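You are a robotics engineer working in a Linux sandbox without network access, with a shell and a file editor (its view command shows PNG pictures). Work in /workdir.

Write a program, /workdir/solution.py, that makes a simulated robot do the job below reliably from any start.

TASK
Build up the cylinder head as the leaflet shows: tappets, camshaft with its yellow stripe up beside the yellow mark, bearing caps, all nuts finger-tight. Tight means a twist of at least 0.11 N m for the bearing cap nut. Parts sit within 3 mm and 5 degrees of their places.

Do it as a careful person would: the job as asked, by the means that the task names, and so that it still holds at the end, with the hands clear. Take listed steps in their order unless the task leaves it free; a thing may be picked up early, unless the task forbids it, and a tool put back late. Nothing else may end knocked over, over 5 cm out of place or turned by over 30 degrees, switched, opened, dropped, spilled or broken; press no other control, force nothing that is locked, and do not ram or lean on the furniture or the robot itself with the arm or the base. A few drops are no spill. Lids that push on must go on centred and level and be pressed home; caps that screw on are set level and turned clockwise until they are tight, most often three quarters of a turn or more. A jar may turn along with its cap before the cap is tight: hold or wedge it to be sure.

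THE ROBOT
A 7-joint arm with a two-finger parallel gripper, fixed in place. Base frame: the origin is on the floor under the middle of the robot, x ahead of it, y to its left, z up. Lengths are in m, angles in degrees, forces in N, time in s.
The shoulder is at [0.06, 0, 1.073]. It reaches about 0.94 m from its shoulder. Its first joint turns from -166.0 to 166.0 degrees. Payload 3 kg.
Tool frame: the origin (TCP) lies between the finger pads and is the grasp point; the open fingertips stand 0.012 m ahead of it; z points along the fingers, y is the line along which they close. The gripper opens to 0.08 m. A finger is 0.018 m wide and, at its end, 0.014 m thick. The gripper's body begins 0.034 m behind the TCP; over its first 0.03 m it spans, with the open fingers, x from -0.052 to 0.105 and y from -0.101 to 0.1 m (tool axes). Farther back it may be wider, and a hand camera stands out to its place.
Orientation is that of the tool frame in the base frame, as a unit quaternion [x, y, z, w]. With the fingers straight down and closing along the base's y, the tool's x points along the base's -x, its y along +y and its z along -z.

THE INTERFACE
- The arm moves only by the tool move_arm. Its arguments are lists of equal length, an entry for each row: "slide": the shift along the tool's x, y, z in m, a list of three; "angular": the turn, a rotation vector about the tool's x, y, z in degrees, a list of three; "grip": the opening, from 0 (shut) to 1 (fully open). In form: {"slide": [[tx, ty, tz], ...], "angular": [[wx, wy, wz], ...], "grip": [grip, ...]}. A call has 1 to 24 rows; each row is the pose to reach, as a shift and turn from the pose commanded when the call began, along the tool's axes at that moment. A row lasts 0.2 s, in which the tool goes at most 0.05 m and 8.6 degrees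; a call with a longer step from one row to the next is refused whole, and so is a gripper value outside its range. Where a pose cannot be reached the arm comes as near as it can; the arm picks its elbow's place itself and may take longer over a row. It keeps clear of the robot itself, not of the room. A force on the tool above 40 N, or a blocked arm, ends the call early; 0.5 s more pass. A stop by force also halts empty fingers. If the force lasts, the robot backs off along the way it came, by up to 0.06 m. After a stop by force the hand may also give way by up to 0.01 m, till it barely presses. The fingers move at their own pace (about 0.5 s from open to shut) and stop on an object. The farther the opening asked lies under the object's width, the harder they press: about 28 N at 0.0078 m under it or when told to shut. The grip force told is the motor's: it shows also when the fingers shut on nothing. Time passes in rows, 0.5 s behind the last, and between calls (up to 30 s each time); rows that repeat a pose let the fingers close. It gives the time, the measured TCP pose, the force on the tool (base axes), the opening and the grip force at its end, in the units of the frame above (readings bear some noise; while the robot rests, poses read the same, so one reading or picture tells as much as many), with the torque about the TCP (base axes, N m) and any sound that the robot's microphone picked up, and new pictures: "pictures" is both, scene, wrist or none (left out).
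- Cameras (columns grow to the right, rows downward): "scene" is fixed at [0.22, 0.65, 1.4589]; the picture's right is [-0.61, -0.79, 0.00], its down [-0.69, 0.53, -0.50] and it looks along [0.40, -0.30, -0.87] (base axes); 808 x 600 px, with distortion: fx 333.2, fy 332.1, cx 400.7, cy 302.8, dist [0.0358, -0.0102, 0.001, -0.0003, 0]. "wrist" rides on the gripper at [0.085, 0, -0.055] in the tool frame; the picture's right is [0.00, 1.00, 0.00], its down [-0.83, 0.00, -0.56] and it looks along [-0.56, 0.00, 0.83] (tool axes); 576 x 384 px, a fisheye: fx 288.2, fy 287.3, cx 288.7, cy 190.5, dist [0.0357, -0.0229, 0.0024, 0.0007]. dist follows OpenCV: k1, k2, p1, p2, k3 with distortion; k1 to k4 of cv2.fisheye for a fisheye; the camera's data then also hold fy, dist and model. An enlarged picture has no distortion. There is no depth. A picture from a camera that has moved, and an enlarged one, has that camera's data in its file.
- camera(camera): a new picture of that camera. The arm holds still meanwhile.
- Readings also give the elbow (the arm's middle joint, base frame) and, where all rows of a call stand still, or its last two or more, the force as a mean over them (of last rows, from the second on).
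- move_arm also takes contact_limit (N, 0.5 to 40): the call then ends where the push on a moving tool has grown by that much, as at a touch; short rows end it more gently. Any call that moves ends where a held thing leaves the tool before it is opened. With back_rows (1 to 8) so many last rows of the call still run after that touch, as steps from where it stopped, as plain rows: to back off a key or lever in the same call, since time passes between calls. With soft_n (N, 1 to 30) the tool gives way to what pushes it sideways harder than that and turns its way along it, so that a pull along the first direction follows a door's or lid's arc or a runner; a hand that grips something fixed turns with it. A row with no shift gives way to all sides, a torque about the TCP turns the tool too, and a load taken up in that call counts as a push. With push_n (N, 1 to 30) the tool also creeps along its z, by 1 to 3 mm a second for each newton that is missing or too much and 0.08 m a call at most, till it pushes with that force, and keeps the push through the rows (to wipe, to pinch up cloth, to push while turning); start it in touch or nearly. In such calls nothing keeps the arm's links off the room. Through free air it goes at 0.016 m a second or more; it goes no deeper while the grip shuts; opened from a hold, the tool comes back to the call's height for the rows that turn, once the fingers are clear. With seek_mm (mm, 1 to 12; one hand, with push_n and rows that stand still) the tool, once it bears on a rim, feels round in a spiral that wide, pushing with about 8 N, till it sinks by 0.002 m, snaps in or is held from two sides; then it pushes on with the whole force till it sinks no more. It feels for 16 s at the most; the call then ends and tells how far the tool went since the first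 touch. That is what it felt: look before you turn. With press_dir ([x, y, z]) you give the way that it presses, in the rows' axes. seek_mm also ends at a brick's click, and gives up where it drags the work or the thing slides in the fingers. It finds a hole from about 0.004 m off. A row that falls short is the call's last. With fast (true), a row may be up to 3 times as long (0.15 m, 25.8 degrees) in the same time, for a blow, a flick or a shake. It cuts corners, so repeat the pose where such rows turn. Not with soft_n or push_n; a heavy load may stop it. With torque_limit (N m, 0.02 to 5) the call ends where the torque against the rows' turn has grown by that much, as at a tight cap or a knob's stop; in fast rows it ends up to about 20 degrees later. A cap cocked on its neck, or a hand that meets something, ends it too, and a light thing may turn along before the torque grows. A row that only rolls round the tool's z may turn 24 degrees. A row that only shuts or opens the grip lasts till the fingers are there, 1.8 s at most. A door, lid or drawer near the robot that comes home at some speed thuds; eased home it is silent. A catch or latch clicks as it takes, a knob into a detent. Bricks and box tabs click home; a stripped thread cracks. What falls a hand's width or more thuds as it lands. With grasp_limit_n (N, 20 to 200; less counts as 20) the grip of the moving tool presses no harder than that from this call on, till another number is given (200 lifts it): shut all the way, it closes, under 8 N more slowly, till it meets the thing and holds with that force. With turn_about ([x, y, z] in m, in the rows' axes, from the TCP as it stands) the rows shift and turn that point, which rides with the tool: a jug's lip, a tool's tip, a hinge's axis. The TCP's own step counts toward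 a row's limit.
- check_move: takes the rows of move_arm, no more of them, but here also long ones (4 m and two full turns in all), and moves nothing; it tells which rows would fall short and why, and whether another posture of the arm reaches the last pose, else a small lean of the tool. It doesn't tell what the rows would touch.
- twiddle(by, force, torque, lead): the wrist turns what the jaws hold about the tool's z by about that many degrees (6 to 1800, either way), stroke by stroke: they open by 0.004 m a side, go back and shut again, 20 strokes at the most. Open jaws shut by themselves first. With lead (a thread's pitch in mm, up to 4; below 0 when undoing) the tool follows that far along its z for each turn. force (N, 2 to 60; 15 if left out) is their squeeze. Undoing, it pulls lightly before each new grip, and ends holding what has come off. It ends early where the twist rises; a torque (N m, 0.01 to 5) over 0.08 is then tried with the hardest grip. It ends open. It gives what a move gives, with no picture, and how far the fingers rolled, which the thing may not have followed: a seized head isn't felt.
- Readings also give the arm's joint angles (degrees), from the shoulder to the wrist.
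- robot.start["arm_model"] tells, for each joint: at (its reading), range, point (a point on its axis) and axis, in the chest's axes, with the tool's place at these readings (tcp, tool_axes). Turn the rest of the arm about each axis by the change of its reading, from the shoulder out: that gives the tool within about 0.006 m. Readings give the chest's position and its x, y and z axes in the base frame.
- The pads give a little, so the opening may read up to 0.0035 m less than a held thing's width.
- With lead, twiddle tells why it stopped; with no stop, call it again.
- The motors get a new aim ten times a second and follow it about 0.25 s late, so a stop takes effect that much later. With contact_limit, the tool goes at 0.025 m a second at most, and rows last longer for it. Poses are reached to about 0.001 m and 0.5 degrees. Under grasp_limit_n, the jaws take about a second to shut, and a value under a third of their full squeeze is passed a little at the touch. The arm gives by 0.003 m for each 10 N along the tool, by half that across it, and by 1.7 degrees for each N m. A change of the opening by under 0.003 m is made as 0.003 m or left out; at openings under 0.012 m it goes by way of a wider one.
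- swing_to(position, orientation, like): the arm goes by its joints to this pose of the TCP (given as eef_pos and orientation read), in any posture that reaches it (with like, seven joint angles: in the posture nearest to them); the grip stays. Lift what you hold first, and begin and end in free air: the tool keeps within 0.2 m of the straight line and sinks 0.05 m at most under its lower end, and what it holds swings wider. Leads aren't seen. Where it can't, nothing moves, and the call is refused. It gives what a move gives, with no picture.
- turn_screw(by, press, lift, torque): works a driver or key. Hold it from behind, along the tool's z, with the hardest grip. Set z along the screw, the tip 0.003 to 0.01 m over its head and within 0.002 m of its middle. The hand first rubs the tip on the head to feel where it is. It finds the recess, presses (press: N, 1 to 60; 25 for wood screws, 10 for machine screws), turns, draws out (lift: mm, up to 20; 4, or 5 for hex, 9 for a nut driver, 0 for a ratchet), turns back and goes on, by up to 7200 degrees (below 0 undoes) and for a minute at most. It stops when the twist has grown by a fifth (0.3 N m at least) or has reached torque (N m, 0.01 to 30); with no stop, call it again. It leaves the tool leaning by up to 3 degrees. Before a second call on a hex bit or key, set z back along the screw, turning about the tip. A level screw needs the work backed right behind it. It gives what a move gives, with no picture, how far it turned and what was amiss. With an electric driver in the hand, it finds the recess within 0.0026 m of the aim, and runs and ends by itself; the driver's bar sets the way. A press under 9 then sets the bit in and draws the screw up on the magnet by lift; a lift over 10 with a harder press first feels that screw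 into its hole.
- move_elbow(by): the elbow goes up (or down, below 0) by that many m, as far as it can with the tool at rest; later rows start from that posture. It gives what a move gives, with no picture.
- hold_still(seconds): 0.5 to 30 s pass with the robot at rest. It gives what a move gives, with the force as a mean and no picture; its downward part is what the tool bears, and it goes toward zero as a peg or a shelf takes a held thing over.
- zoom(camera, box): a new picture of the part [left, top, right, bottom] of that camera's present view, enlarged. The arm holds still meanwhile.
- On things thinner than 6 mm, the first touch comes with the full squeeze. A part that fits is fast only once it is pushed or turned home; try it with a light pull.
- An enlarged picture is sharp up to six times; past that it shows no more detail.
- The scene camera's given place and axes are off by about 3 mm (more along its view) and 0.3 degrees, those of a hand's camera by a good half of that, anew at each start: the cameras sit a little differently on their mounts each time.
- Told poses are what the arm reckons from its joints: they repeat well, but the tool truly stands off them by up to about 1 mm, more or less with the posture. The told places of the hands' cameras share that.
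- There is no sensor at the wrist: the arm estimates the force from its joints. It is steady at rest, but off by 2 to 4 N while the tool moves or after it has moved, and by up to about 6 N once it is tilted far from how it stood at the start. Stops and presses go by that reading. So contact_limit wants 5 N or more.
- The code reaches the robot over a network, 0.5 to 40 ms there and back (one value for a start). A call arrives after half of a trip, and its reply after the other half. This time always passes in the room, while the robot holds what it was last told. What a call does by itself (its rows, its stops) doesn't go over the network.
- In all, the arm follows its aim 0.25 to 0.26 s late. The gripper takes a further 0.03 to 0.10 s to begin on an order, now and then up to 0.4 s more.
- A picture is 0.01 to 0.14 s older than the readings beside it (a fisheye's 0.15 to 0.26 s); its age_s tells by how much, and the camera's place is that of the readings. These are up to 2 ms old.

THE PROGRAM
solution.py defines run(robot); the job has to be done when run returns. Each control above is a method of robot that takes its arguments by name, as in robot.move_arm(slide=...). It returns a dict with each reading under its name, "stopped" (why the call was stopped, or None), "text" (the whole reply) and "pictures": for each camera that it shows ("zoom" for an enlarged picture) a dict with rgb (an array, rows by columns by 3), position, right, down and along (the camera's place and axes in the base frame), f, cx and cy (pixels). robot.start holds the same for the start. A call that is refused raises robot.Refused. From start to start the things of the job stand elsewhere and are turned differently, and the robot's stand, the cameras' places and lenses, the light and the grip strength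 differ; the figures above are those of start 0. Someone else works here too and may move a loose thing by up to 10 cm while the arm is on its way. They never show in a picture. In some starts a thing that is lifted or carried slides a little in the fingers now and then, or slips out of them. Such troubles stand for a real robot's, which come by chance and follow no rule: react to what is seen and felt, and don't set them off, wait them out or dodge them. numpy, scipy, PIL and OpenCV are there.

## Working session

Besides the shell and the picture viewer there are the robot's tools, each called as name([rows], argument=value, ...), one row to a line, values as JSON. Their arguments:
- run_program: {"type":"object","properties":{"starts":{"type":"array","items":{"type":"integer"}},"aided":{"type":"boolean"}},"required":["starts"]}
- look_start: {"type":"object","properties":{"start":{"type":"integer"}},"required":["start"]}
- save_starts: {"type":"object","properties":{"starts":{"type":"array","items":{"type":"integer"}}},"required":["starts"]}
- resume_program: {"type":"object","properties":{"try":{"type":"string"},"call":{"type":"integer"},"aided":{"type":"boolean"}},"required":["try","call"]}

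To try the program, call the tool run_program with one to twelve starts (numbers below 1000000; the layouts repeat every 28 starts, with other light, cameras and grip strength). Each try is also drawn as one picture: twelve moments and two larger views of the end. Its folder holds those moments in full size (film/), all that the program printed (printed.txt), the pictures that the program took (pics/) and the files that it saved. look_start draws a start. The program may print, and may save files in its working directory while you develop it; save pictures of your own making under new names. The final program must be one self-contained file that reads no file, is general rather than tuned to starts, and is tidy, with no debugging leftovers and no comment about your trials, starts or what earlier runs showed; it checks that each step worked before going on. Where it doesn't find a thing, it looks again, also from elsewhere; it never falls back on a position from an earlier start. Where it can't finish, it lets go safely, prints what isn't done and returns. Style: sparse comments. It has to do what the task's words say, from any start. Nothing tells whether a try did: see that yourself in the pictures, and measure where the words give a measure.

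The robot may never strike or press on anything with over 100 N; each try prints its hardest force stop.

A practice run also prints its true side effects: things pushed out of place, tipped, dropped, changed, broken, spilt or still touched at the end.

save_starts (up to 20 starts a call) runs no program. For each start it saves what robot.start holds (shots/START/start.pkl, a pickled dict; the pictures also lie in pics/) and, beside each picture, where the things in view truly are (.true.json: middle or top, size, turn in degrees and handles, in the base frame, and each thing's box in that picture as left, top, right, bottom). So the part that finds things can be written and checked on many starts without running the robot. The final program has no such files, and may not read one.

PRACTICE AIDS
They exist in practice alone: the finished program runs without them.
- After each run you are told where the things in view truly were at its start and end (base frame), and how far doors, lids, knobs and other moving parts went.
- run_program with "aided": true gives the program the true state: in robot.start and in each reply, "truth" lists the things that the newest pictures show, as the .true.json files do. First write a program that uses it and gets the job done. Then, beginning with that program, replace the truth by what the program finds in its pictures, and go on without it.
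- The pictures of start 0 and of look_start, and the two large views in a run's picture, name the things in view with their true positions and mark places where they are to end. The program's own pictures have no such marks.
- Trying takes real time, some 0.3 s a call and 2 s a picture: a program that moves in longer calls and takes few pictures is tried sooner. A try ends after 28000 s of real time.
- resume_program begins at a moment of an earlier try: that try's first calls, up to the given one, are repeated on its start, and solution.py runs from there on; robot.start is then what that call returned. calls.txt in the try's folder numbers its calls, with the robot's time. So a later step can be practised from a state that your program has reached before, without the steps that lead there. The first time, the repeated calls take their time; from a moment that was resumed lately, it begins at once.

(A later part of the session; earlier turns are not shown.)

```bash
cd /workdir; cat src/a_base.py src/b_shapes.py
```

```text
"""Builds up the cylinder head: tappets, camshaft, bearing caps and nuts."""
import functools

import cv2
import numpy as np
from scipy.ndimage import gaussian_filter1d
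from scipy.spatial.transform import Rotation

MM = 0.001
UP = np.array([0.0, 0.0, 1.0])
SHOULDER = np.array([0.06, 0.0, 1.073])


class Mishap(Exception):
    """A step went wrong and may be tried again."""


class Slipped(Mishap):
    pass


class Unfinished(Exception):
    pass


def rot(axis, degrees):
    return Rotation.from_euler(axis, degrees, degrees=True).as_matrix()


def unit(v):
    v = np.asarray(v, float)
    return v / (np.linalg.norm(v, axis=-1, keepdims=True) + 1e-12)


def wrap(angle, period=360.0):
    return (angle + period / 2) % period - period / 2


def heading(v):
    return np.degrees(np.arctan2(v[1], v[0]))


def azimuth(p):
    return heading(p - SHOULDER)


def apart(a, b):
    return np.linalg.norm((np.asarray(a) - b)[..., :2], axis=-1)


def polar(angle, radius, z):
    return np.r_[SHOULDER[:2], z] + rot('z', angle)[:, 0] * radius


def down(yaw, tilt=0.0, lean=0.0):
    """Fingers down, the camera behind them as seen along yaw; tilt raises the camera's side."""
    return rot('z', yaw) @ np.diag([-1.0, 1.0, -1.0]) @ rot('y', tilt) @ rot('x', lean)


def twist(tool):
    """The tool's yaw against the way from the shoulder, within the range of the last joint."""
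    return 47 + wrap(heading([tool.R[1, 1], -tool.R[0, 1]]) - azimuth(tool.p) - 47)


def stretch(tool):
    """How far the wrist is from the shoulder."""
    v = tool.local(SHOULDER) + 0.2067 * UP
    return np.hypot(v[2], np.hypot(v[0], v[1]) - 0.088)


def reachable(tool):
    return 0.27 < stretch(tool) < 0.70 and apart(tool.p, SHOULDER) > 0.3 and -98 < twist(tool) < 196


class Frame:
    def __init__(self, p, R):
        self.p, self.R = np.array(p, float), np.array(R, float)

    def at(self, *x):
        return self.world(np.array(x, float) * MM)

    def world(self, x):
        return x @ self.R.T + self.p

    def local(self, x):
        return (x - self.p) @ self.R

    def moved(self, step):
        """Shifted (m) and turned (rad) along its own axes."""
        return Frame(self.world(step[:3]), self.R @ Rotation.from_rotvec(step[3:]).as_matrix())

    def raised(self, height):
        return Frame(self.p + UP * height, self.R)

    def turned(self, degrees):
        return Frame(self.p, rot('z', degrees) @ self.R)

    def __matmul__(self, other):
        return Frame(self.world(other.p), self.R @ other.R)

    @property
    def inv(self):
        return Frame(-self.p @ self.R, self.R.T)

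    @property
    def yaw(self):
        return heading(self.R[:, 0])

    @property
    def tilt(self):
        return np.degrees(np.arccos(np.clip(self.R[2, 2], -1, 1)))


class View:
    """A picture with its camera, corrected by the arm's calibration; screens hide parts of it."""

    def __init__(self, picture, arm=None, screens=()):
        self.picture = picture
        self.rgb = (picture['rgb'] * (arm.white if arm else 1)).astype(np.float32)
        self.screens = list(screens)
        self.f = np.array([picture['f'], picture.get('fy', picture['f'])])
        self.centre = np.array([picture['cx'], picture['cy']])
        self.fisheye = picture['dist'] if picture.get('model') == 'fisheye' else None
        u, _, v = np.linalg.svd(np.array([picture['right'], picture['down'], picture['along']]).T)
        self.told = Frame(picture['position'], u @ v)
        self.eye = self.told.moved(arm.mount) if arm else self.told

    def project(self, x, eye=None):
        c = (eye or self.eye).local(x)
        if self.fisheye is None:
            return c[..., :2] / np.maximum(c[..., 2:], 1e-6) * self.f + self.centre
        r = np.linalg.norm(c[..., :2], axis=-1, keepdims=True) + 1e-12
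        t = np.arctan2(r, c[..., 2:])
        bend = 1 + sum(k * t ** (2 * i + 2) for i, k in enumerate(self.fisheye))
        return c[..., :2] / r * t * bend * self.f + self.centre

    def inside(self, uv):
        return ((uv > 1) & (uv < np.array(self.rgb.shape[1::-1]) - 2)).all(-1)

    def sample(self, x):
        uv = self.project(x).astype(np.float32)
        seen = self.inside(uv)
        for shape, place in self.screens:
            seen[seen] = ~shape.hides(place.local(x[seen]), place.local(self.eye.p))
        return cv2.remap(self.rgb, uv[..., 0], uv[..., 1], cv2.INTER_LINEAR), seen


class Arm:
    def __init__(self, robot):
        self.robot = robot
        self.reply = robot.start
        self.aim = self.pose
        self.opening = min(0.08, self.reply['width'])
        self.held = None
        self.mount = np.zeros(6)
        self.white = np.ones(3)
        self.lens = robot.camera(camera='wrist')['pictures']['wrist']
        self.camera = self.pose.inv @ View(self.lens).told

    @property
    def pose(self):
        return Frame(self.reply['eef_pos'], Rotation.from_quat(self.reply['orientation']).as_matrix())

    @property
    def width(self):
        return self.reply['width']

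    def follow(self, path, **options):
        """Runs through the poses; tells whether the last one was reached."""
        for i in range(0, len(path), 24):
            rows = [self.aim.inv @ f for f in path[i:i + 24]]
            self.reply = self.robot.move_arm(
                slide=[r.p.tolist() for r in rows],
                angular=[Rotation.from_matrix(r.R).as_rotvec(degrees=True).tolist() for r in rows],
                grip=[self.opening / 0.08] * len(rows), **options)
            short = self.reply['stopped'] or 'out of reach' in self.reply['text']
            self.aim = self.pose if short or 'push_n' in options else path[i:i + 24][-1]
            if self.held and (self.width < self.held.kind.least - 3 * MM or 'left the' in str(self.reply['stopped'])):
                lost, self.held = self.held, None
                raise Slipped(f'a {lost.kind.name} slipped out of the fingers')
            if short:
                return False
        return True

    @staticmethod
    def leg(a, b, step=0.04, swing=False):
        """Poses from a to b, straight or (swing) round the shoulder."""
        yaws = [azimuth(f.p) + twist(f) for f in (a, b)]
        level = rot('z', -yaws[0]) @ a.R
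        tip = Rotation.from_matrix(level.T @ rot('z', -yaws[1]) @ b.R).as_rotvec()
        ends = np.array([[azimuth(f.p), apart(f.p, SHOULDER), f.p[2]] for f in (a, b)])
        arc = np.radians(abs(ends[1, 0] - ends[0, 0])) * ends[:, 1].max()
        length = np.hypot(arc, np.linalg.norm(ends[1, 1:] - ends[0, 1:])) if swing else np.linalg.norm(b.p - a.p)
        turn = np.hypot(yaws[1] - yaws[0], np.degrees(np.linalg.norm(tip)))
        n = int(max(1, np.ceil(length / step), np.ceil(turn / 8)))
        return [Frame(polar(*(ends[0] + (ends[1] - ends[0]) * t)) if swing else a.p + (b.p - a.p) * t,
                      rot('z', yaws[0] + (yaws[1] - yaws[0]) * t) @ level @ Rotation.from_rotvec(tip * t).as_matrix())
                for t in np.arange(1, n + 1) / n]

    def route(self, goal, height):
        """Up to the height, across and down."""
        over = [Frame(np.r_[f.p[:2], max(f.p[2], height)], f.R) for f in (self.aim, goal)]
        path = self.leg(self.aim, over[0]) + self.leg(*over, swing=True) + self.leg(over[1], goal)
        return [Frame(f.p + unit(SHOULDER - f.p) * max(0, stretch(f) - 0.702), f.R) for f in path]

    def glide(self, path):
        """Moves through free air and settles."""
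        if not self.follow(path + path[-1:] * 2):
            raise Mishap('the arm was stopped on its way')
        # Sag and drift are taken into the aim, so that the next move ends where it should.
        drift = self.aim.inv @ self.pose
        self.aim = self.aim.moved(0.6 * np.r_[drift.p, Rotation.from_matrix(drift.R).as_rotvec()])

    def go(self, goal, step=0.04):
        self.glide(self.leg(self.aim, goal, step))

    def spin(self, goal):
        """Rolls the wrist to the goal, in the long rows that a plain roll allows."""
        start, turn = self.aim, twist(goal) - twist(self.aim)
        n = int(abs(turn) / 23) + 1
        path = [start.moved(np.r_[0, 0, 0, 0, 0, -np.radians(turn) * t]) for t in np.arange(1, n + 1) / n]
        self.follow([Frame(start.p + (goal.p - start.p) * (i + 1) / n, f.R) for i, f in enumerate(path)] + [goal])

    def touch(self, goal, limit=6.0):
        """Moves slowly till the goal or a touch; returns how far above the goal it ended."""
        self.follow(self.leg(self.aim, goal, 0.004) + [goal], contact_limit=limit)
        return self.pose.p[2] - goal.p[2]

    def seek(self, force=8.0, span=3.0):
        self.follow([self.aim] * 3, push_n=force, seek_mm=span, press_dir=(-UP @ self.aim.R).tolist())

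    def grip(self, opening):
        self.opening = opening
        self.follow([self.aim] * 3)

    def release(self, opening):
        self.held = None
        self.grip(opening)

    def viewpoint(self, target, distance, yaw, tilt):
        """The pose that looks at the target, tilted less where the arm can't reach otherwise."""
        poses = [Frame(target - R @ self.camera.world(UP * distance), R) for R in (down(yaw, t) for t in range(tilt, -21, -4))]
        return next((f for f in poses if reachable(f) and stretch(f) < 0.69), poses[-1])

    def look(self, target=None, half=0.0):
        """A wrist picture, enlarged round the target if one is given."""
        if target is None:
            picture = self.robot.camera(camera='wrist')['pictures']['wrist']
        else:
            wide, eye = View(self.lens), self.pose @ self.camera
            h = np.clip(wide.f[0] * np.arctan2(half, np.linalg.norm(target - eye.p)), 44, 190)
            u, v = np.clip(wide.project(target, eye), h, np.array([575, 383]) - h)
            box = [int(u - h), int(v - h), int(u + h), int(v + h)]
            picture = self.robot.zoom(camera='wrist', box=box)['pictures']['zoom']
        # The camera's place is taken from the tool's, so that what is seen agrees with how the arm moves.
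        picture = dict(picture, position=self.pose.world(self.camera.p))
        return View(picture, self, [(finger_shape(self.width), self.pose)])
class Shape:
    """Edges to match in pictures, and convex solids that hide edges. Given in mm, kept in m."""

    def __init__(self, spacing=2.0):
        self.spacing = spacing
        self.points, self.tangents = np.zeros((0, 3)), np.zeros((0, 3))
        self.barrels, self.solids = [], []

    def line(self, *corners):
        for a, b in zip(np.array(corners[:-1], float), np.array(corners[1:], float)):
            n = max(1, round(np.linalg.norm(b - a) / self.spacing))
            self.points = np.r_[self.points, (a + np.outer((np.arange(n) + 0.5) / n, b - a)) * MM]
            self.tangents = np.r_[self.tangents, np.tile(unit(b - a), (n, 1))]

    @staticmethod
    def spokes(axis, angles):
        u = np.array([0.0, 1.0, 0.0])
        return np.outer(np.cos(angles), u) + np.outer(np.sin(angles), np.cross(axis, u))

    def circle(self, centre, radius, axis=UP, share=1.0):
        n = max(12, round(2 * np.pi * radius * share / self.spacing))
        spokes = self.spokes(axis, (np.arange(n) + 0.5) / n * 2 * np.pi * share)
        self.points = np.r_[self.points, (np.array(centre) + radius * spokes) * MM]
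        self.tangents = np.r_[self.tangents, np.cross(axis, spokes)]

    def solid(self, normals, corners):
        self.solids.append((normals, ((normals * corners).sum(1) - 0.15) * MM))

    def box(self, low, high):
        self.solid(np.r_[-np.eye(3), np.eye(3)], np.array([low] * 3 + [high] * 3))

    def barrel(self, a, b, radius, ends=True, sides=True, faces=24):
        a, b = np.array(a, float), np.array(b, float)
        axis = unit(b - a)
        spokes = self.spokes(axis, np.arange(faces) / faces * 2 * np.pi)
        self.solid(np.r_[spokes, [-axis, axis]], np.r_[a + radius * spokes, [a, b]])
        if ends:
            self.circle(a, radius, axis)
            self.circle(b, radius, axis)
        if sides:
            n = max(1, round(np.linalg.norm(b - a) / self.spacing))
            self.barrels.append(((a + np.outer((np.arange(n) + 0.5) / n, b - a)) * MM, axis, radius * MM))

    def hides(self, points, eye):
        hidden = np.zeros(len(points), bool)
        for normals, offsets in self.solids:
            room, rate = offsets - points @ normals.T, (eye - points) @ normals.T + 1e-12
            enter = np.where(rate < 0, room / rate, 0).max(1)
            hidden |= np.maximum(enter, 0) < np.where(rate > 0, room / rate, 1).min(1)
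        return hidden

    def edges(self, frame, eye, screens=()):
        """Points and directions of the edges seen from the eye, in the shape's own frame."""
        local = frame.local(eye)
        points, tangents = [self.points], [self.tangents]
        for spine, axis, radius in self.barrels:
            out = local - spine[0] - axis * ((local - spine[0]) @ axis)
            c = min(1.0, radius / np.linalg.norm(out))
            for side in (-1, 1):
                points.append(spine + radius * (c * unit(out) + side * np.sqrt(1 - c * c) * np.cross(axis, unit(out))))
                tangents.append(np.tile(axis, (len(spine), 1)))
        points, tangents = np.concatenate(points), np.concatenate(tangents)
        hidden = self.hides(points, local)
        for shape, place in screens:
            hidden |= shape.hides(place.local(frame.world(points)), place.local(eye))
        return points[~hidden], tangents[~hidden]


BORES = {'large tappet': (-129, -29, 71), 'small tappet': (-71, 29, 129)}
SADDLES = (0, -100, 100)
LOBES = (-129, -71, -29, 29, 71, 129)
BOLT_HOLES = [(x, y) for x in (-146, -50, 50, 146) for y in (-46, 46)]
BENCH = 0.74  # usual bench height: only aims the first look
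DECK = 0.0845
TRAY = 0.004
HOVER = 0.045
PITCH = 0.00125


def head_shape():
    s = Shape(2.5)
    for x, y, radius in [(x, 0, 16.7) for x in BORES['large tappet']] + [(x, 0, 14.2) for x in BORES['small tappet']]:
        s.circle((x, y, 0), radius)
    for x, y in BOLT_HOLES:
        s.circle((x, y, 0), 5.4)
    s.box((-164, -68, -85), (164, 68, 0))
    for x in SADDLES:
        s.box((x - 10, -35, 0), (x + 10, 35, 25))
        for y in (-24, 24):
            s.box((x - 5, y - 5, 25), (x + 5, y + 5, 56))
    return s


def tappet_shape(radius):
    s = Shape()
    s.barrel((0, 0, -12.4), (0, 0, 12.4), radius)
    return s


def cap_shape():
    s = Shape()
    s.box((-9, -34, -10), (9, 34, 10))
    s.line((-9, -34, 10), (9, -34, 10), (9, 34, 10), (-9, 34, 10), (-9, -34, 10))
    for side in (-1, 1):
        s.line((-9, 12 * side, -10), (-9, 34 * side, -10), (9, 34 * side, -10), (9, 12 * side, -10), (-9, 12 * side, -10))
        s.circle((9 * side, 0, -10), 12, np.array([1.0, 0, 0]), 0.5)
        for end in (-1, 1):
            s.line((9 * side, 34 * end, -10), (9 * side, 34 * end, 10))
            s.circle((0, 24 * side, 10 * end), 4.6)
    return s


def nut_shape():
    s = Shape(1.0)
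    s.barrel((0, 0, -5.5), (0, 0, -4), 8, sides=False)
    s.barrel((0, 0, -4), (0, 0, 5.5), 6.5, ends=False, sides=False, faces=6)
    corners = [rot('z', a)[:, 0] * 7.5 for a in range(0, 361, 60)]
    s.line(*[c + UP * 5.5 for c in corners])
    for c in corners[:6]:
        s.line(c - UP * 4, c + UP * 5.5)
    for z in (-5.5, 5.5):
        s.circle((0, 0, z), 4.1)
    return s


def camshaft_shape():
    s = Shape(2.5)
    for a, b, radius in [(-178.5, -168.5, 22), (-114, -111, 15.5), (-89, -86, 15.5), (-11, 11, 12), (89, 111, 12)]:
        s.barrel((a, 0, 0), (b, 0, 0), radius)
    s.barrel((-161, 0, 0), (146.5, 0, 0), 10, ends=False)
    s.barrel((-168.5, 0, 0), (-161, 0, 0), 13, ends=False, sides=False)
    s.barrel((-111, 0, 0), (-89, 0, 0), 12, ends=False, sides=False)
    for x in LOBES:
        s.barrel((x - 6, 0, 0), (x + 6, 0, 0), 21, ends=False, sides=False)
        for face in (-6, 6):
            s.circle((x + face * 1.02, 0, 0), 10.1, np.array([1.0, 0, 0]))
    return s


def finger_shape(width):
    s = Shape()
    w = width / MM / 2
    for side in (-1, 1):
        for inner, outer, z0, z1 in [(0, 19, -10, 13), (8, 34, -34, -8)]:
            ys = sorted([side * (w + inner), side * (w + outer)])
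            s.box((-11, ys[0], z0), (11, ys[1], z1))
    s.box((-52, -110, -90), (35, 110, -32))
    return s


HEAD, CAMSHAFT = head_shape(), camshaft_shape()
```

```bash
cd /workdir; cat src/c_vision.py src/d_parts.py
```

```text
def edge_pixels(view, frame, points, tangents):
    """Where edges fall in the picture, their normals there, and metres per pixel."""
    x = frame.world(points)
    uv = view.project(x)
    along = unit(view.project(x + tangents @ frame.R.T * 1e-4) - uv)
    return uv, along[:, ::-1] * [-1, 1], np.linalg.norm(x - view.eye.p, axis=1) / view.f[0]


def find_edges(view, uv, normals, span):
    """Offset and strength of the best colour step within span pixels along each normal."""
    blur = max(1.0, span / 6)
    image = cv2.GaussianBlur(view.rgb, (0, 0), blur)
    offsets = np.linspace(-1.3 * span, 1.3 * span, 27)
    at = (uv[:, None] + normals[:, None] * offsets[:, None]).astype(np.float32)
    profile = cv2.remap(image, at[..., 0], at[..., 1], cv2.INTER_LINEAR, borderMode=cv2.BORDER_REPLICATE)
    step = offsets[1] - offsets[0]
    slope = np.linalg.norm(gaussian_filter1d(profile, 1.0, axis=1, order=1), axis=2) * blur / step
    a, b, c = slope[:, :-2], slope[:, 1:-1], slope[:, 2:]
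    merit = np.where((b >= a) & (b > c), b * np.exp(-0.5 * (offsets[1:-1] / span) ** 2), 0)
    pick = np.arange(len(uv)), merit.argmax(1)
    shift = np.clip((a - c)[pick] / (2 * (a - 2 * b + c)[pick] - 1e-9), -0.5, 0.5)
    return offsets[1:-1][pick[1]] + shift * step, np.clip((b[pick] - 1.5) / 3, 0, 1) * (merit[pick] > 0)


def fit(shape, start, views, sigma, spans=(2.5, 1.5, 0.8, 0.5, 0.5), axes=np.eye(3), screens=(), mount=False):
    """Moves the shape onto the edges in the views; returns its frame and the share of edges found.

    sigma is how far it may be from start: mm along and degrees about the axes. With mount, the
    camera's seat on the hand is fitted as well.
    """
    sigma = np.r_[sigma, [2, 2, 4, 0.3, 0.3, 0.3] if mount else []] * np.tile([MM] * 3 + [np.pi / 180] * 3, 1 + mount)

    def place(x):
        step = x * sigma
        frame = Frame(start.p + axes @ step[:3], Rotation.from_rotvec(axes @ step[3:6]).as_matrix() @ start.R)
        return frame, [v.told.moved(step[6:]) if mount else v.eye for v in views]

    x, share = np.zeros(len(sigma)), 0.0
    for span in spans:
        frame, eyes = place(x)
        nudged = [place(x + 0.01 * e) for e in np.eye(len(x))]
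        rows = []
        for i, view in enumerate(views):
            view.eye = eyes[i]
            points, tangents = shape.edges(frame, view.eye.p, list(screens) + view.screens)
            uv, normals, scale = edge_pixels(view, frame, points, tangents)
            seen = view.inside(uv)
            if seen.sum() < 10:
                continue
            points, uv, normals, scale = points[seen], uv[seen], normals[seen], scale[seen]
            offset, strength = find_edges(view, uv, normals, max(2.0, span * MM / scale.mean()))
            slopes = [((view.project(f.world(points), e[i]) - uv) * normals).sum(1) / 0.01 for f, e in nudged]
            noise = np.maximum(0.3 * span * MM / scale, 0.5)
            rows.append(np.c_[np.array([offset] + slopes).T / noise[:, None], strength])
        if not rows:
            return start, 0.0
        rows = np.concatenate(rows)
        offset, slopes, strength = rows[:, 0], rows[:, 1:-1], rows[:, -1]
        step = np.zeros(len(x))
        for _ in range(6):
            weight = strength / (1 + (offset - slopes @ step) ** 2) * 30 * len(views) / len(rows)
            step = np.linalg.solve(slopes.T * weight @ slopes + np.eye(len(x)), slopes.T * weight @ offset - x)
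        x += step
        share = np.mean(strength * np.exp(-((offset - slopes @ step) / 2) ** 2))
    return place(x)[0], (x[6:] * sigma[6:] if mount else share)


def scan(shape, frames, view, reach, grain, screens=()):
    """Slides the shape level from each frame; returns (score, frame) pairs, the best first."""
    distance = np.linalg.norm(frames[0].p - view.eye.p)
    blur = max(0.8, 0.6 * grain * view.f[0] / distance)
    image = cv2.GaussianBlur(view.rgb, (0, 0), blur)
    gx, gy = (cv2.Sobel(image, cv2.CV_32F, *d, scale=blur / 8) for d in ((1, 0), (0, 1)))
    tensor = np.dstack([(gx * gx).sum(2), (gx * gy).sum(2), (gy * gy).sum(2)])
    steps = np.arange(-round(reach / grain), round(reach / grain) + 1) * grain
    shifts = np.array([(x, y, 0) for x in steps for y in steps])
    found = []
    for frame in frames:
        points, tangents = shape.edges(frame, view.eye.p, list(screens) + view.screens)
        if len(points) < 20:
            continue
        uv, n, _ = edge_pixels(view, frame, points, tangents)
        at = (uv + (view.project(frame.p + shifts) - view.project(frame.p))[:, None]).astype(np.float32)
        t = cv2.remap(tensor, at[..., 0], at[..., 1], cv2.INTER_LINEAR)
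        across = np.abs(t[..., 0] * n[:, 0] ** 2 + 2 * t[..., 1] * n[:, 0] * n[:, 1] + t[..., 2] * n[:, 1] ** 2)
        total = t[..., 0] + t[..., 2] + 1e-6
        scores = ((across / total) ** 3 * np.sqrt(total) / (np.sqrt(total) + 4)).mean(1)
        found.append((scores.max(), Frame(frame.p + shifts[scores.argmax()], frame.R)))
    return sorted(found, key=lambda f: -f[0])


class Plan:
    """The views laid flat on a level plane, seen from above."""

    def __init__(self, views, centre, half, grain):
        self.grain = grain
        steps = np.arange(-round(half / grain), round(half / grain) + 1) * grain
        self.points = centre + np.stack([*np.meshgrid(steps, steps), np.zeros((len(steps),) * 2)], -1)
        self.rgb = np.zeros(self.points.shape, np.float32)
        nearest = np.full(self.points.shape[:2], np.inf)
        for view in views:
            rgb, seen = view.sample(self.points)
            distance = apart(self.points, view.eye.p)
            take = seen & (distance < nearest)
            self.rgb[take], nearest[take] = rgb[take], distance[take]
        self.seen = np.isfinite(nearest)

    def match(self, image, paint, half, yaws):
        """Best (score, frame) of a pattern; paint gives its values and extent from x and y in mm."""
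        n = round(half / self.grain)
        x, y = np.meshgrid(*[np.arange(-n, n + 1) * self.grain / MM] * 2)
        image = cv2.copyMakeBorder(image.astype(np.float32), n, n, n, n, cv2.BORDER_REPLICATE)
        best = (-1.0, None)
        for yaw in yaws:
            c, s = rot('z', yaw)[:2, 0]
            values, extent = paint(c * x + s * y, c * y - s * x)
            extent = extent.astype(np.float32)
            values = cv2.GaussianBlur(values.astype(np.float32), (0, 0), 0.7)
            values = (values - (values * extent).sum() / extent.sum()) * extent
            cross, mean, square = (cv2.matchTemplate(a, b, cv2.TM_CCORR)
                                   for a, b in ((image, values), (image, extent), (image * image, extent)))
            spread = np.maximum(square - mean ** 2 / extent.sum(), 0) + 0.003 * extent.sum()
            score = cross / np.sqrt(spread * (values ** 2).sum())
            at = np.unravel_index(score.argmax(), score.shape)
            if score[at] > best[0]:
                best = (score[at], Frame(self.points[at], rot('z', yaw)))
        return best


def saturation(rgb):
    return (rgb.max(-1) - rgb.min(-1)) / (rgb.max(-1) + 12)


def yellowness(rgb):
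    return (rgb[..., :2].min(-1) - rgb[..., 2]) / (rgb.max(-1) + 12)


def paint_head(x, y):
    values = np.where((abs(x) < 163) & (abs(y) < 66), 1.0, 0.4)
    for hx, hy, radius in [(x, 0, 15) for x in LOBES] + [(x, y, 5) for x, y in BOLT_HOLES]:
        values[np.hypot(x - hx, y - hy) < radius] = 0
    return values, (abs(x) < 172) & (abs(y) < 74)


def paint_camshaft(x, y):
    values = np.where((abs(y) < 10) & (abs(x + 7) < 154), 0.0, 0.4)
    for middle, half, radius in [(x, 6, 15) for x in LOBES] + [(-172, 8, 20), (-100, 14, 13), (0, 11, 12), (100, 11, 12)]:
        values[(abs(x - middle) < half) & (abs(y) < radius)] = 1
    return values, (abs(x + 16) < 170) & (abs(y) < 16)


def paint_leaflet(x, y):
    return (abs(x) < 220) & (y > 0), (abs(x) < 260) & (abs(y) < 25)


def chroma(rgb):
    return rgb / (rgb.sum(-1, keepdims=True) + 1)


def covers(view, point):
    """Whether the view shows all round the point."""
    return view.sample(point + np.array([[(x, y, 0) for x in (-0.02, 0.02) for y in (-0.02, 0.02)]]))[1].all()


def blobs(plan, kind, region):
    """Points where a patch has the kind's colour and its surroundings have not, the clearest first."""
    mask = (kind.colour(plan.rgb) * plan.seen).astype(np.float32)
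    radius = np.sqrt(kind.half[0] * kind.half[1]) / plan.grain
    score = cv2.GaussianBlur(mask, (0, 0), 0.6 * radius) - cv2.GaussianBlur(mask, (0, 0), 1.5 * radius)
    peaks = region & (score > 0.14) & (score == cv2.dilate(score, np.ones((2 * round(1.2 * radius) + 1,) * 2, np.uint8)))
    return plan.points[peaks][np.argsort(-score[peaks])]


def match_part(kind, guess, view, reach):
    """Fits an upright part near the guess; returns its frame and the share of edges found."""
    yaws = np.arange(0, kind.turn, 10) - kind.turn // 20 * 10
    found = scan(kind.shape, [guess.turned(a) for a in yaws], view, reach, 0.001 if kind is NUT else 0.0015)
    if not found:
        return guess, 0.0
    frame, share = fit(kind.shape, found[0][1], [view], (2, 2, 0, 0, 0, 8 * (kind.turn > 10)), (1.5, 0.8, 0.5, 0.5))
    face = frame.world(np.array([[rot('z', a)[:, 0] * 0.68 * kind.half[0] + UP * kind.half[2] for a in range(0, 360, 30)]]))
    rgb, seen = view.sample(face)
    return frame, share * (((brass(rgb) if kind is NUT else saturation(rgb) < 0.3) * seen).mean() > 0.4)
def silver(rgb):
    return np.clip((0.3 - saturation(rgb)) / 0.12, 0, 1) * np.clip((rgb.max(-1) - 60) / 25, 0, 1)


def black(rgb):
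    return np.clip((0.4 - saturation(rgb)) / 0.15, 0, 1) * np.clip((85 - rgb.max(-1)) / 25, 0, 1)


def brass(rgb):
    return np.clip((yellowness(rgb) - 0.22) / 0.12, 0, 1)


class Kind:
    """half is the half size and corner the rounding seen from above (mm); turn is the symmetry."""

    def __init__(self, name, shape, colour, half, corner, turn, tip):
        self.name, self.shape, self.colour, self.turn = name, shape, colour, turn
        self.half, self.corner, self.tip = np.array(half) * MM, corner * MM, tip * MM
        self.least = 13 * MM if turn == 60 else 2 * self.half[0]
        self.size = np.linalg.norm(self.half)


LARGE = Kind('large tappet', tappet_shape(16.4), silver, (16.5, 16.5, 13), 16.5, 10, 3)
SMALL = Kind('small tappet', tappet_shape(13.9), black, (14, 14, 13), 14, 10, 3)
CAP = Kind('bearing cap', cap_shape(), silver, (9, 34, 10), 0, 180, 0)
NUT = Kind('nut', nut_shape(), brass, (8, 8, 5.5), 8, 60, -2)
SHAFT = Kind('camshaft', CAMSHAFT, silver, (10, 22, 22), 0, 360, 0)
COUNTS = {LARGE: 3, SMALL: 3, CAP: 3, NUT: 6}


class Part:
    def __init__(self, kind, frame):
        self.kind, self.frame = kind, frame
        self.tried = []

    @property
    def blocks(self):
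        if self.kind is SHAFT:
            level = Frame(self.frame.p, rot('z', self.frame.yaw))
            spans = [(-179, -161, 22), (-161, 147, 12), (-114, -86, 15.5)] + [(x - 6, x + 6, 22) for x in LOBES]
            return [Block(Frame(self.frame.at((a + b) / 2, 0, 0), level.R @ rot('y', 90)),
                          (-r, -r, (a - b) / 2), (r, r, (b - a) / 2), r * MM) for a, b, r in spans]
        return [Block(self.frame, -self.kind.half / MM, self.kind.half / MM, self.kind.corner)]


class Block:
    """An obstacle: a box in a frame, given in mm, with rounded upright corners."""

    def __init__(self, frame, low, high, corner=0.0):
        low, high = np.array(low, float), np.array(high, float)
        self.frame = Frame(frame.at(*(low + high) / 2), frame.R)
        self.half, self.corner = (high - low) / 2 * MM - [corner, corner, 0], corner

    def distance(self, points):
        def outside(a, b):
            return np.hypot(np.maximum(a, 0), np.maximum(b, 0)) + np.minimum(np.maximum(a, b), 0)

        q = abs(self.frame.local(points)) - self.half
        return outside(outside(q[..., 0], q[..., 1]) - self.corner, q[..., 2])


def skin(low, high, spacing):
    """Points on the faces of a box given in mm."""
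    grid = np.stack(np.meshgrid(*[np.linspace(a, b, int((b - a) / spacing) + 2) for a, b in zip(low, high)]), -1)
    return grid[((grid == low) | (grid == high)).any(-1)] * MM


BODY = np.concatenate([skin((-26, -102, -100), (26, 102, -34), 16), skin((-53, -20, -90), (-26, 20, -40), 16),
                       skin((62, -22, -90), (106, 22, -36), 16), skin((-75, -75, -280), (75, 75, -115), 45)])


@functools.lru_cache
def hand_points(opening):
    w = opening / MM / 2
    finger = np.concatenate([skin((-9, w, -4), (9, w + 15, 12), 7), skin((-10, w + 4, -16), (10, w + 22, -4), 9),
                             skin((-10, w + 14, -34), (10, w + 32, -16), 9)])
    return np.concatenate([finger, finger * [1, -1, 1], BODY])


def clearance(tool, points, blocks):
    near = [b for b in blocks if b.distance(tool.p) < 0.2]
    return min([0.05] + [b.distance(tool.world(points)).min() for b in near])


class Grasp:
    """A way to take an upright part: the tool's yaw against the part's, and its tilt."""

    def __init__(self, kind, angle, tilt):
        self.kind, self.angle, self.tilt = kind, angle, tilt
        across = kind is CAP and angle % 180 == 90
        self.width = 68 * MM if kind is CAP and not across else kind.least
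        self.opening = min(0.08, self.width + 16 * MM)
        self.final = tilt == 0 and not across
        self.cost = (0 if self.final else 100 + abs(tilt)) + (abs(wrap(angle, 60)) if kind is NUT else 0)

    def tool(self, part):
        R = down(part.yaw + self.angle, self.tilt)
        pad = R @ [-4 * MM * np.clip(self.tilt / 20, -1, 1), 0, 6 * MM]
        lowest = R[2, 2] * 12 * MM - abs(R[2, 0]) * 9 * MM
        tip = self.kind.tip if self.final else max(self.kind.tip - 8 * MM, 2.5 * MM - self.kind.half[2])
        return Frame(part.p + [-pad[0], -pad[1], tip - lowest], R)


def grasps(kind):
    angles = range(0, 360, 90 if kind is CAP else 10)
    return [Grasp(kind, a, t) for t in (0, 10, -10, 20, -20, 30, -30, 40) for a in angles]
```

```bash
cd /workdir; cat src/e_bench.py
```

```text
class Bench:
    """What lies where, as found with the wrist camera."""

    def __init__(self, arm):
        self.arm = arm
        self.level = BENCH
        self.head = None
        self.views = []
        self.fixed = []
        self.loose = []
        self.fitted = []

    def blocks(self, but=None):
        return self.fixed + [b for part in self.loose + self.fitted if part is not but for b in part.blocks]

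    def travel(self, goal):
        """Goes to the goal by the lowest route that is clear."""
        points, blocks = hand_points(max(self.arm.opening, self.arm.width)), self.blocks()
        for height in (0.19, 0.24, 0.31):
            route = self.arm.route(goal, self.level + height)
            aloft = [f for f in route if f.p[2] > self.level + height - MM]
            if self.head and all(clearance(f, points, blocks) > 0.015 for f in aloft):
                break
        self.arm.glide(route)

    def sweep(self, azimuths):
        if abs(azimuths[0] - azimuth(self.arm.pose.p)) > abs(azimuths[-1] - azimuth(self.arm.pose.p)):
            azimuths = azimuths[::-1]
        views = []
        for angle in azimuths:
            self.travel(self.arm.viewpoint(polar(angle, 0.6, self.level), 0.43, angle + 90, 24))
            views.append(self.arm.look())
        return views

    def plan(self, height, grain, screens=()):
        views = [View(v.picture, self.arm, v.screens + list(screens)) for v in self.views]
        centre = self.head.p if self.head else SHOULDER
        return Plan(views, np.r_[centre[:2], self.level + height], 0.75 if self.head else 0.95, grain)

    def find_head(self):
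        for azimuths in (range(-40, 96, 27), range(-148, -66, 27), range(122, 150, 27)):
            self.views += self.sweep(list(azimuths))
            plan = self.plan(DECK, 0.004)
            score, rough = plan.match(plan.rgb.mean(2) / 255, paint_head, 0.19, range(0, 180, 3))
            if score > 0.3 and self.measure_head(rough):
                return
        raise Unfinished('the cylinder head was not found')

    def measure_head(self, rough):
        """Fits the head, and with it the camera's seat on the hand, in views from all round."""
        arm, facing = self.arm, azimuth(rough.p)
        self.travel(arm.viewpoint(rough.p, 0.3, facing, 30))
        first = arm.look(rough.p, 0.19)
        guesses = [rough.raised(dz * MM).turned(a + flip)
                   for dz in range(-30, 31, 6) for a in range(-4, 5, 2) for flip in (0, 180)]
        fits = [fit(HEAD, f, [first], (3, 3, 6, 0, 0, 2)) for _, f in scan(HEAD, guesses, first, 0.02, 0.002)[:4]]
        head, share = max(fits, key=lambda f: f[1])
        mark = first.sample(head.world(np.array([[(-163, y, 6) for y in range(-54, -32, 3)]]) * MM))[0]
        if share < 0.4 or yellowness(mark).mean() < 0.15:
            return False
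        views = []
        for x, turn, tilt in ((-80, -80, 0), (80, 10, 34), (80, 100, 0), (-80, 190, 30)):
            arm.go(arm.viewpoint(head.at(x, 0, 0), 0.2 if tilt else 0.185, facing + turn, tilt))
            views.append(arm.look(head.at(x, 0, 0), 0.1))
        head, arm.mount = fit(HEAD, head, views + [first], (3, 3, 3, 0, 0, 1), mount=True)
        head, share = fit(HEAD, head, views[::2], (1, 1, 1, 0, 0, 0.1), (0.6, 0.5))
        deck = first.sample(head.world(np.array([[(x, y, 0) for x in range(-135, 136, 9)] for y in (-52, 52)]) * MM))[0]
        grey = np.median(deck.reshape(-1, 3), axis=0)
        arm.white = arm.white * grey.mean() / grey
        self.head, self.level = head, head.p[2] - DECK
        self.fixed = [Block(head, (-166, -70, -90), (166, 70, 0)), Block(head, (-135, -82, -90), (135, 82, -10)),
                      Block(head, (-172, -60, -30), (-155, -25, 8))]
        self.fixed += [Block(head, (-164, y - 3, 0), (164, y + 3, 6)) for y in (-63, 63)]
        self.fixed += [Block(head, (x - 3, -66, 0), (x + 3, 66, 6)) for x in (-161, 161)]
        self.fixed += [Block(head, (x - 9, -34, 0), (x + 9, 34, 24.5)) for x in SADDLES]
        self.fixed += [Block(head, (x - 4, y - 4, 0), (x + 4, y + 4, 54.5), 4 * MM) for x in SADDLES for y in (-24, 24)]
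        return share > 0.4

    def survey(self):
        """Finds the bare bench, the leaflet, the camshaft and the small parts."""
        plan = self.plan(0, 0.005, [(HEAD, self.head)])
        gap = self.fixed[0].distance(plan.points)
        self.tint = np.median(chroma(plan.rgb[plan.seen & (gap > 0.03) & (gap < 0.15)]), axis=0)
        facing = azimuth(self.head.p) - 90
        paper = plan.rgb.min(2) / 255 * (saturation(plan.rgb) < 0.3)
        paper *= (gap < 0.45) & (apart(plan.points, SHOULDER) > apart(self.head.p, SHOULDER))
        score, edge = plan.match(paper, paint_leaflet, 0.27, facing + np.arange(-60, 61, 3))
        if score > 0.5:
            self.fixed.append(Block(Frame(edge.p, edge.R @ rot('x', -22)), (-230, 0, 0), (230, 100, 300)))
        self.bare = plan.points, plan.seen & self.ground(plan.rgb)[0]
        self.find_shaft()
        for kind in COUNTS:
            self.search(kind)

    def find_shaft(self):
        plan = self.plan(0.035, 0.003)
        score, rough = plan.match(plan.rgb.mean(2) / 255, paint_camshaft, 0.19, range(0, 360, 3))
        self.loose = [p for p in self.loose if p.kind is not SHAFT]
        if score > 0.35:
            self.loose.append(Part(SHAFT, rough.raised(-0.006)))

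    def missing(self, kind):
        return COUNTS[kind] - sum(p.kind is kind for p in self.loose + self.fitted)

    def search(self, kind):
        """Looks closer at the likely spots of the last sweep till no part of this kind is missing."""
        spots = self.spots(self.plan(2 * kind.half[2], 0.002, [(HEAD, self.head)]), kind)
        for _ in range(4):
            spots = [p for p in spots if all(b.distance(p) > 0.004 for b in self.blocks())]
            if not spots or self.missing(kind) <= 0:
                return
            centre = np.mean([p for p in spots[:COUNTS[kind] + 1] if apart(p, spots[0]) < 0.17], axis=0)
            self.inspect(centre)
            spots = [p for p in spots if apart(p, centre) > 0.12]

    def inspect(self, centre, turn=0):
        """Looks down on a patch of the bench and notes the parts there."""
        arm, centre = self.arm, np.r_[centre[:2], self.level + 0.01]
        self.travel(arm.viewpoint(centre, 0.33, azimuth(centre) + turn, 30))
        view = arm.look(centre, 0.19)
        view.screens += [(HEAD, self.head)]
        self.loose = [p for p in self.loose if p.kind is SHAFT or not covers(view, p.frame.p)]
        hits = []
        for kind in COUNTS:
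            plan = Plan([view], np.r_[centre[:2], self.level + 2 * kind.half[2]], 0.25, 0.0015)
            for spot in self.spots(plan, kind)[:COUNTS[kind] + 6]:
                hits.append((kind, *match_part(kind, self.standing(kind, spot, view), view, 0.012)))
        for kind, frame, share in sorted(hits, key=lambda hit: -hit[2]):
            if share > 0.5 and self.missing(kind) > 0 and all(b.distance(frame.p) > 0.003 for b in self.blocks()):
                self.loose.append(Part(kind, frame))

    def ground(self, rgb):
        """Which colours are the bench's, and which a tray's."""
        off = np.linalg.norm(chroma(rgb) - self.tint, axis=-1)
        return off < 0.05, (off > 0.07) & (saturation(rgb) > 0.35)

    def spots(self, plan, kind):
        """Patches of the kind's colour amid bench or tray."""
        window = (2 * round((kind.size + 0.02) / plan.grain) + 1,) * 2
        amid = cv2.blur((np.any(self.ground(plan.rgb), axis=0) * plan.seen).astype(np.float32), window)
        amid = amid > 0.55 * cv2.blur(plan.seen.astype(np.float32), window)
        return blobs(plan, kind, amid & (abs(apart(plan.points, SHOULDER) - 0.62) < 0.34) & (apart(plan.points, self.head.p) < 0.55))

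    def standing(self, kind, spot, view):
        """The frame of a part that stands at the spot, on the bare bench or in a tray."""
        ring = np.array([[rot('z', a)[:, 0] * k for a in range(0, 360, 10)] for k in (0.8, 1.1, 1.4)])
        rgb, seen = view.sample(np.r_[spot[:2], self.level] + ring * (kind.size + 0.004))
        bench, tray = (mask[seen].sum() for mask in self.ground(rgb))
        return Frame(np.r_[spot[:2], self.level + TRAY * (tray > bench) + kind.half[2]], np.eye(3))

    def measure_shaft(self, rough):
        """The camshaft's frame, its z through the stripe, or None if it isn't near the rough one."""
        arm, screens = self.arm, [(HEAD, self.head)]
        level = Frame(rough.p, rot('z', rough.yaw))
        across = azimuth(level.p) + wrap(level.yaw + 90 - azimuth(level.p), 180)
        self.travel(arm.viewpoint(level.at(-16, 0, 0), 0.3, across, 32))
        views = [arm.look(level.at(-16, 0, 0), 0.19)]
        guesses = [level.turned(a).raised(dz * MM) for a in np.arange(-4, 4.1, 1) for dz in (-8, 0, 8)]
        guesses = [level] + [f for _, f in scan(CAMSHAFT, guesses, views[0], 0.016, 0.002, screens)[:3]]
        frame, share = max((fit(CAMSHAFT, f, views, (3, 3, 4, 0, 2, 2), (1.5, 0.8, 0.5, 0.5), level.R, screens) for f in guesses),
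                           key=lambda f: f[1])
        if share < 0.42:
            return None
        arm.go(arm.viewpoint(frame.at(-150, 0, 0), 0.22, across, 32))
        views.append(arm.look(frame.at(-140, 0, 0), 0.06))
        frame, share = fit(CAMSHAFT, frame, views, (2, 2, 4, 0, 2, 1), (1.5, 0.8, 0.5), level.R, screens)
        angles = np.arange(-85, 85.1, 0.5)
        rim = np.array([[rot('x', a) @ (x * MM, 0, 22.3 * MM) for a in angles] for x in (-175.5, -173.5, -171.5)])
        yellow = yellowness(views[1].sample(frame.world(rim))[0]).mean(0)
        stripe = yellow > max(0.35, 0.5 * yellow.max())
        roll = angles[stripe].mean() if stripe.sum() > 8 else 179.0
        return Frame(frame.p, frame.R @ rot('x', roll)) if share > 0.42 else None

    def room(self, tool, opening, but=None):
        """How clear the hand is of everything at this pose; below zero if it can't be there."""
        points = hand_points(opening)
        if (not reachable(tool) or not reachable(tool.raised(HOVER))
                or tool.world(points)[:, 2].min() < self.level + 0.002 or tool.world(BODY)[:, 2].min() < self.level + 0.015):
            return -1.0
        return clearance(tool, points, self.blocks(but))

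    def free_spots(self, near):
        """Bare spots of the bench with room for the hand, the handiest first."""
        points, bare = self.bare
        bare = cv2.morphologyEx(bare.astype(np.uint8), cv2.MORPH_CLOSE, np.ones((3, 3), np.uint8))
        points = points[(cv2.distanceTransform(bare, cv2.DIST_L2, 3) > 11) & (abs(apart(points, SHOULDER) - 0.57) < 0.17)][::7]
        room = np.min([b.distance(points + UP * 0.03) for b in self.blocks()], axis=0)
        return points[np.argsort(apart(points, near) - 10 * np.minimum(room, 0.13))]
```

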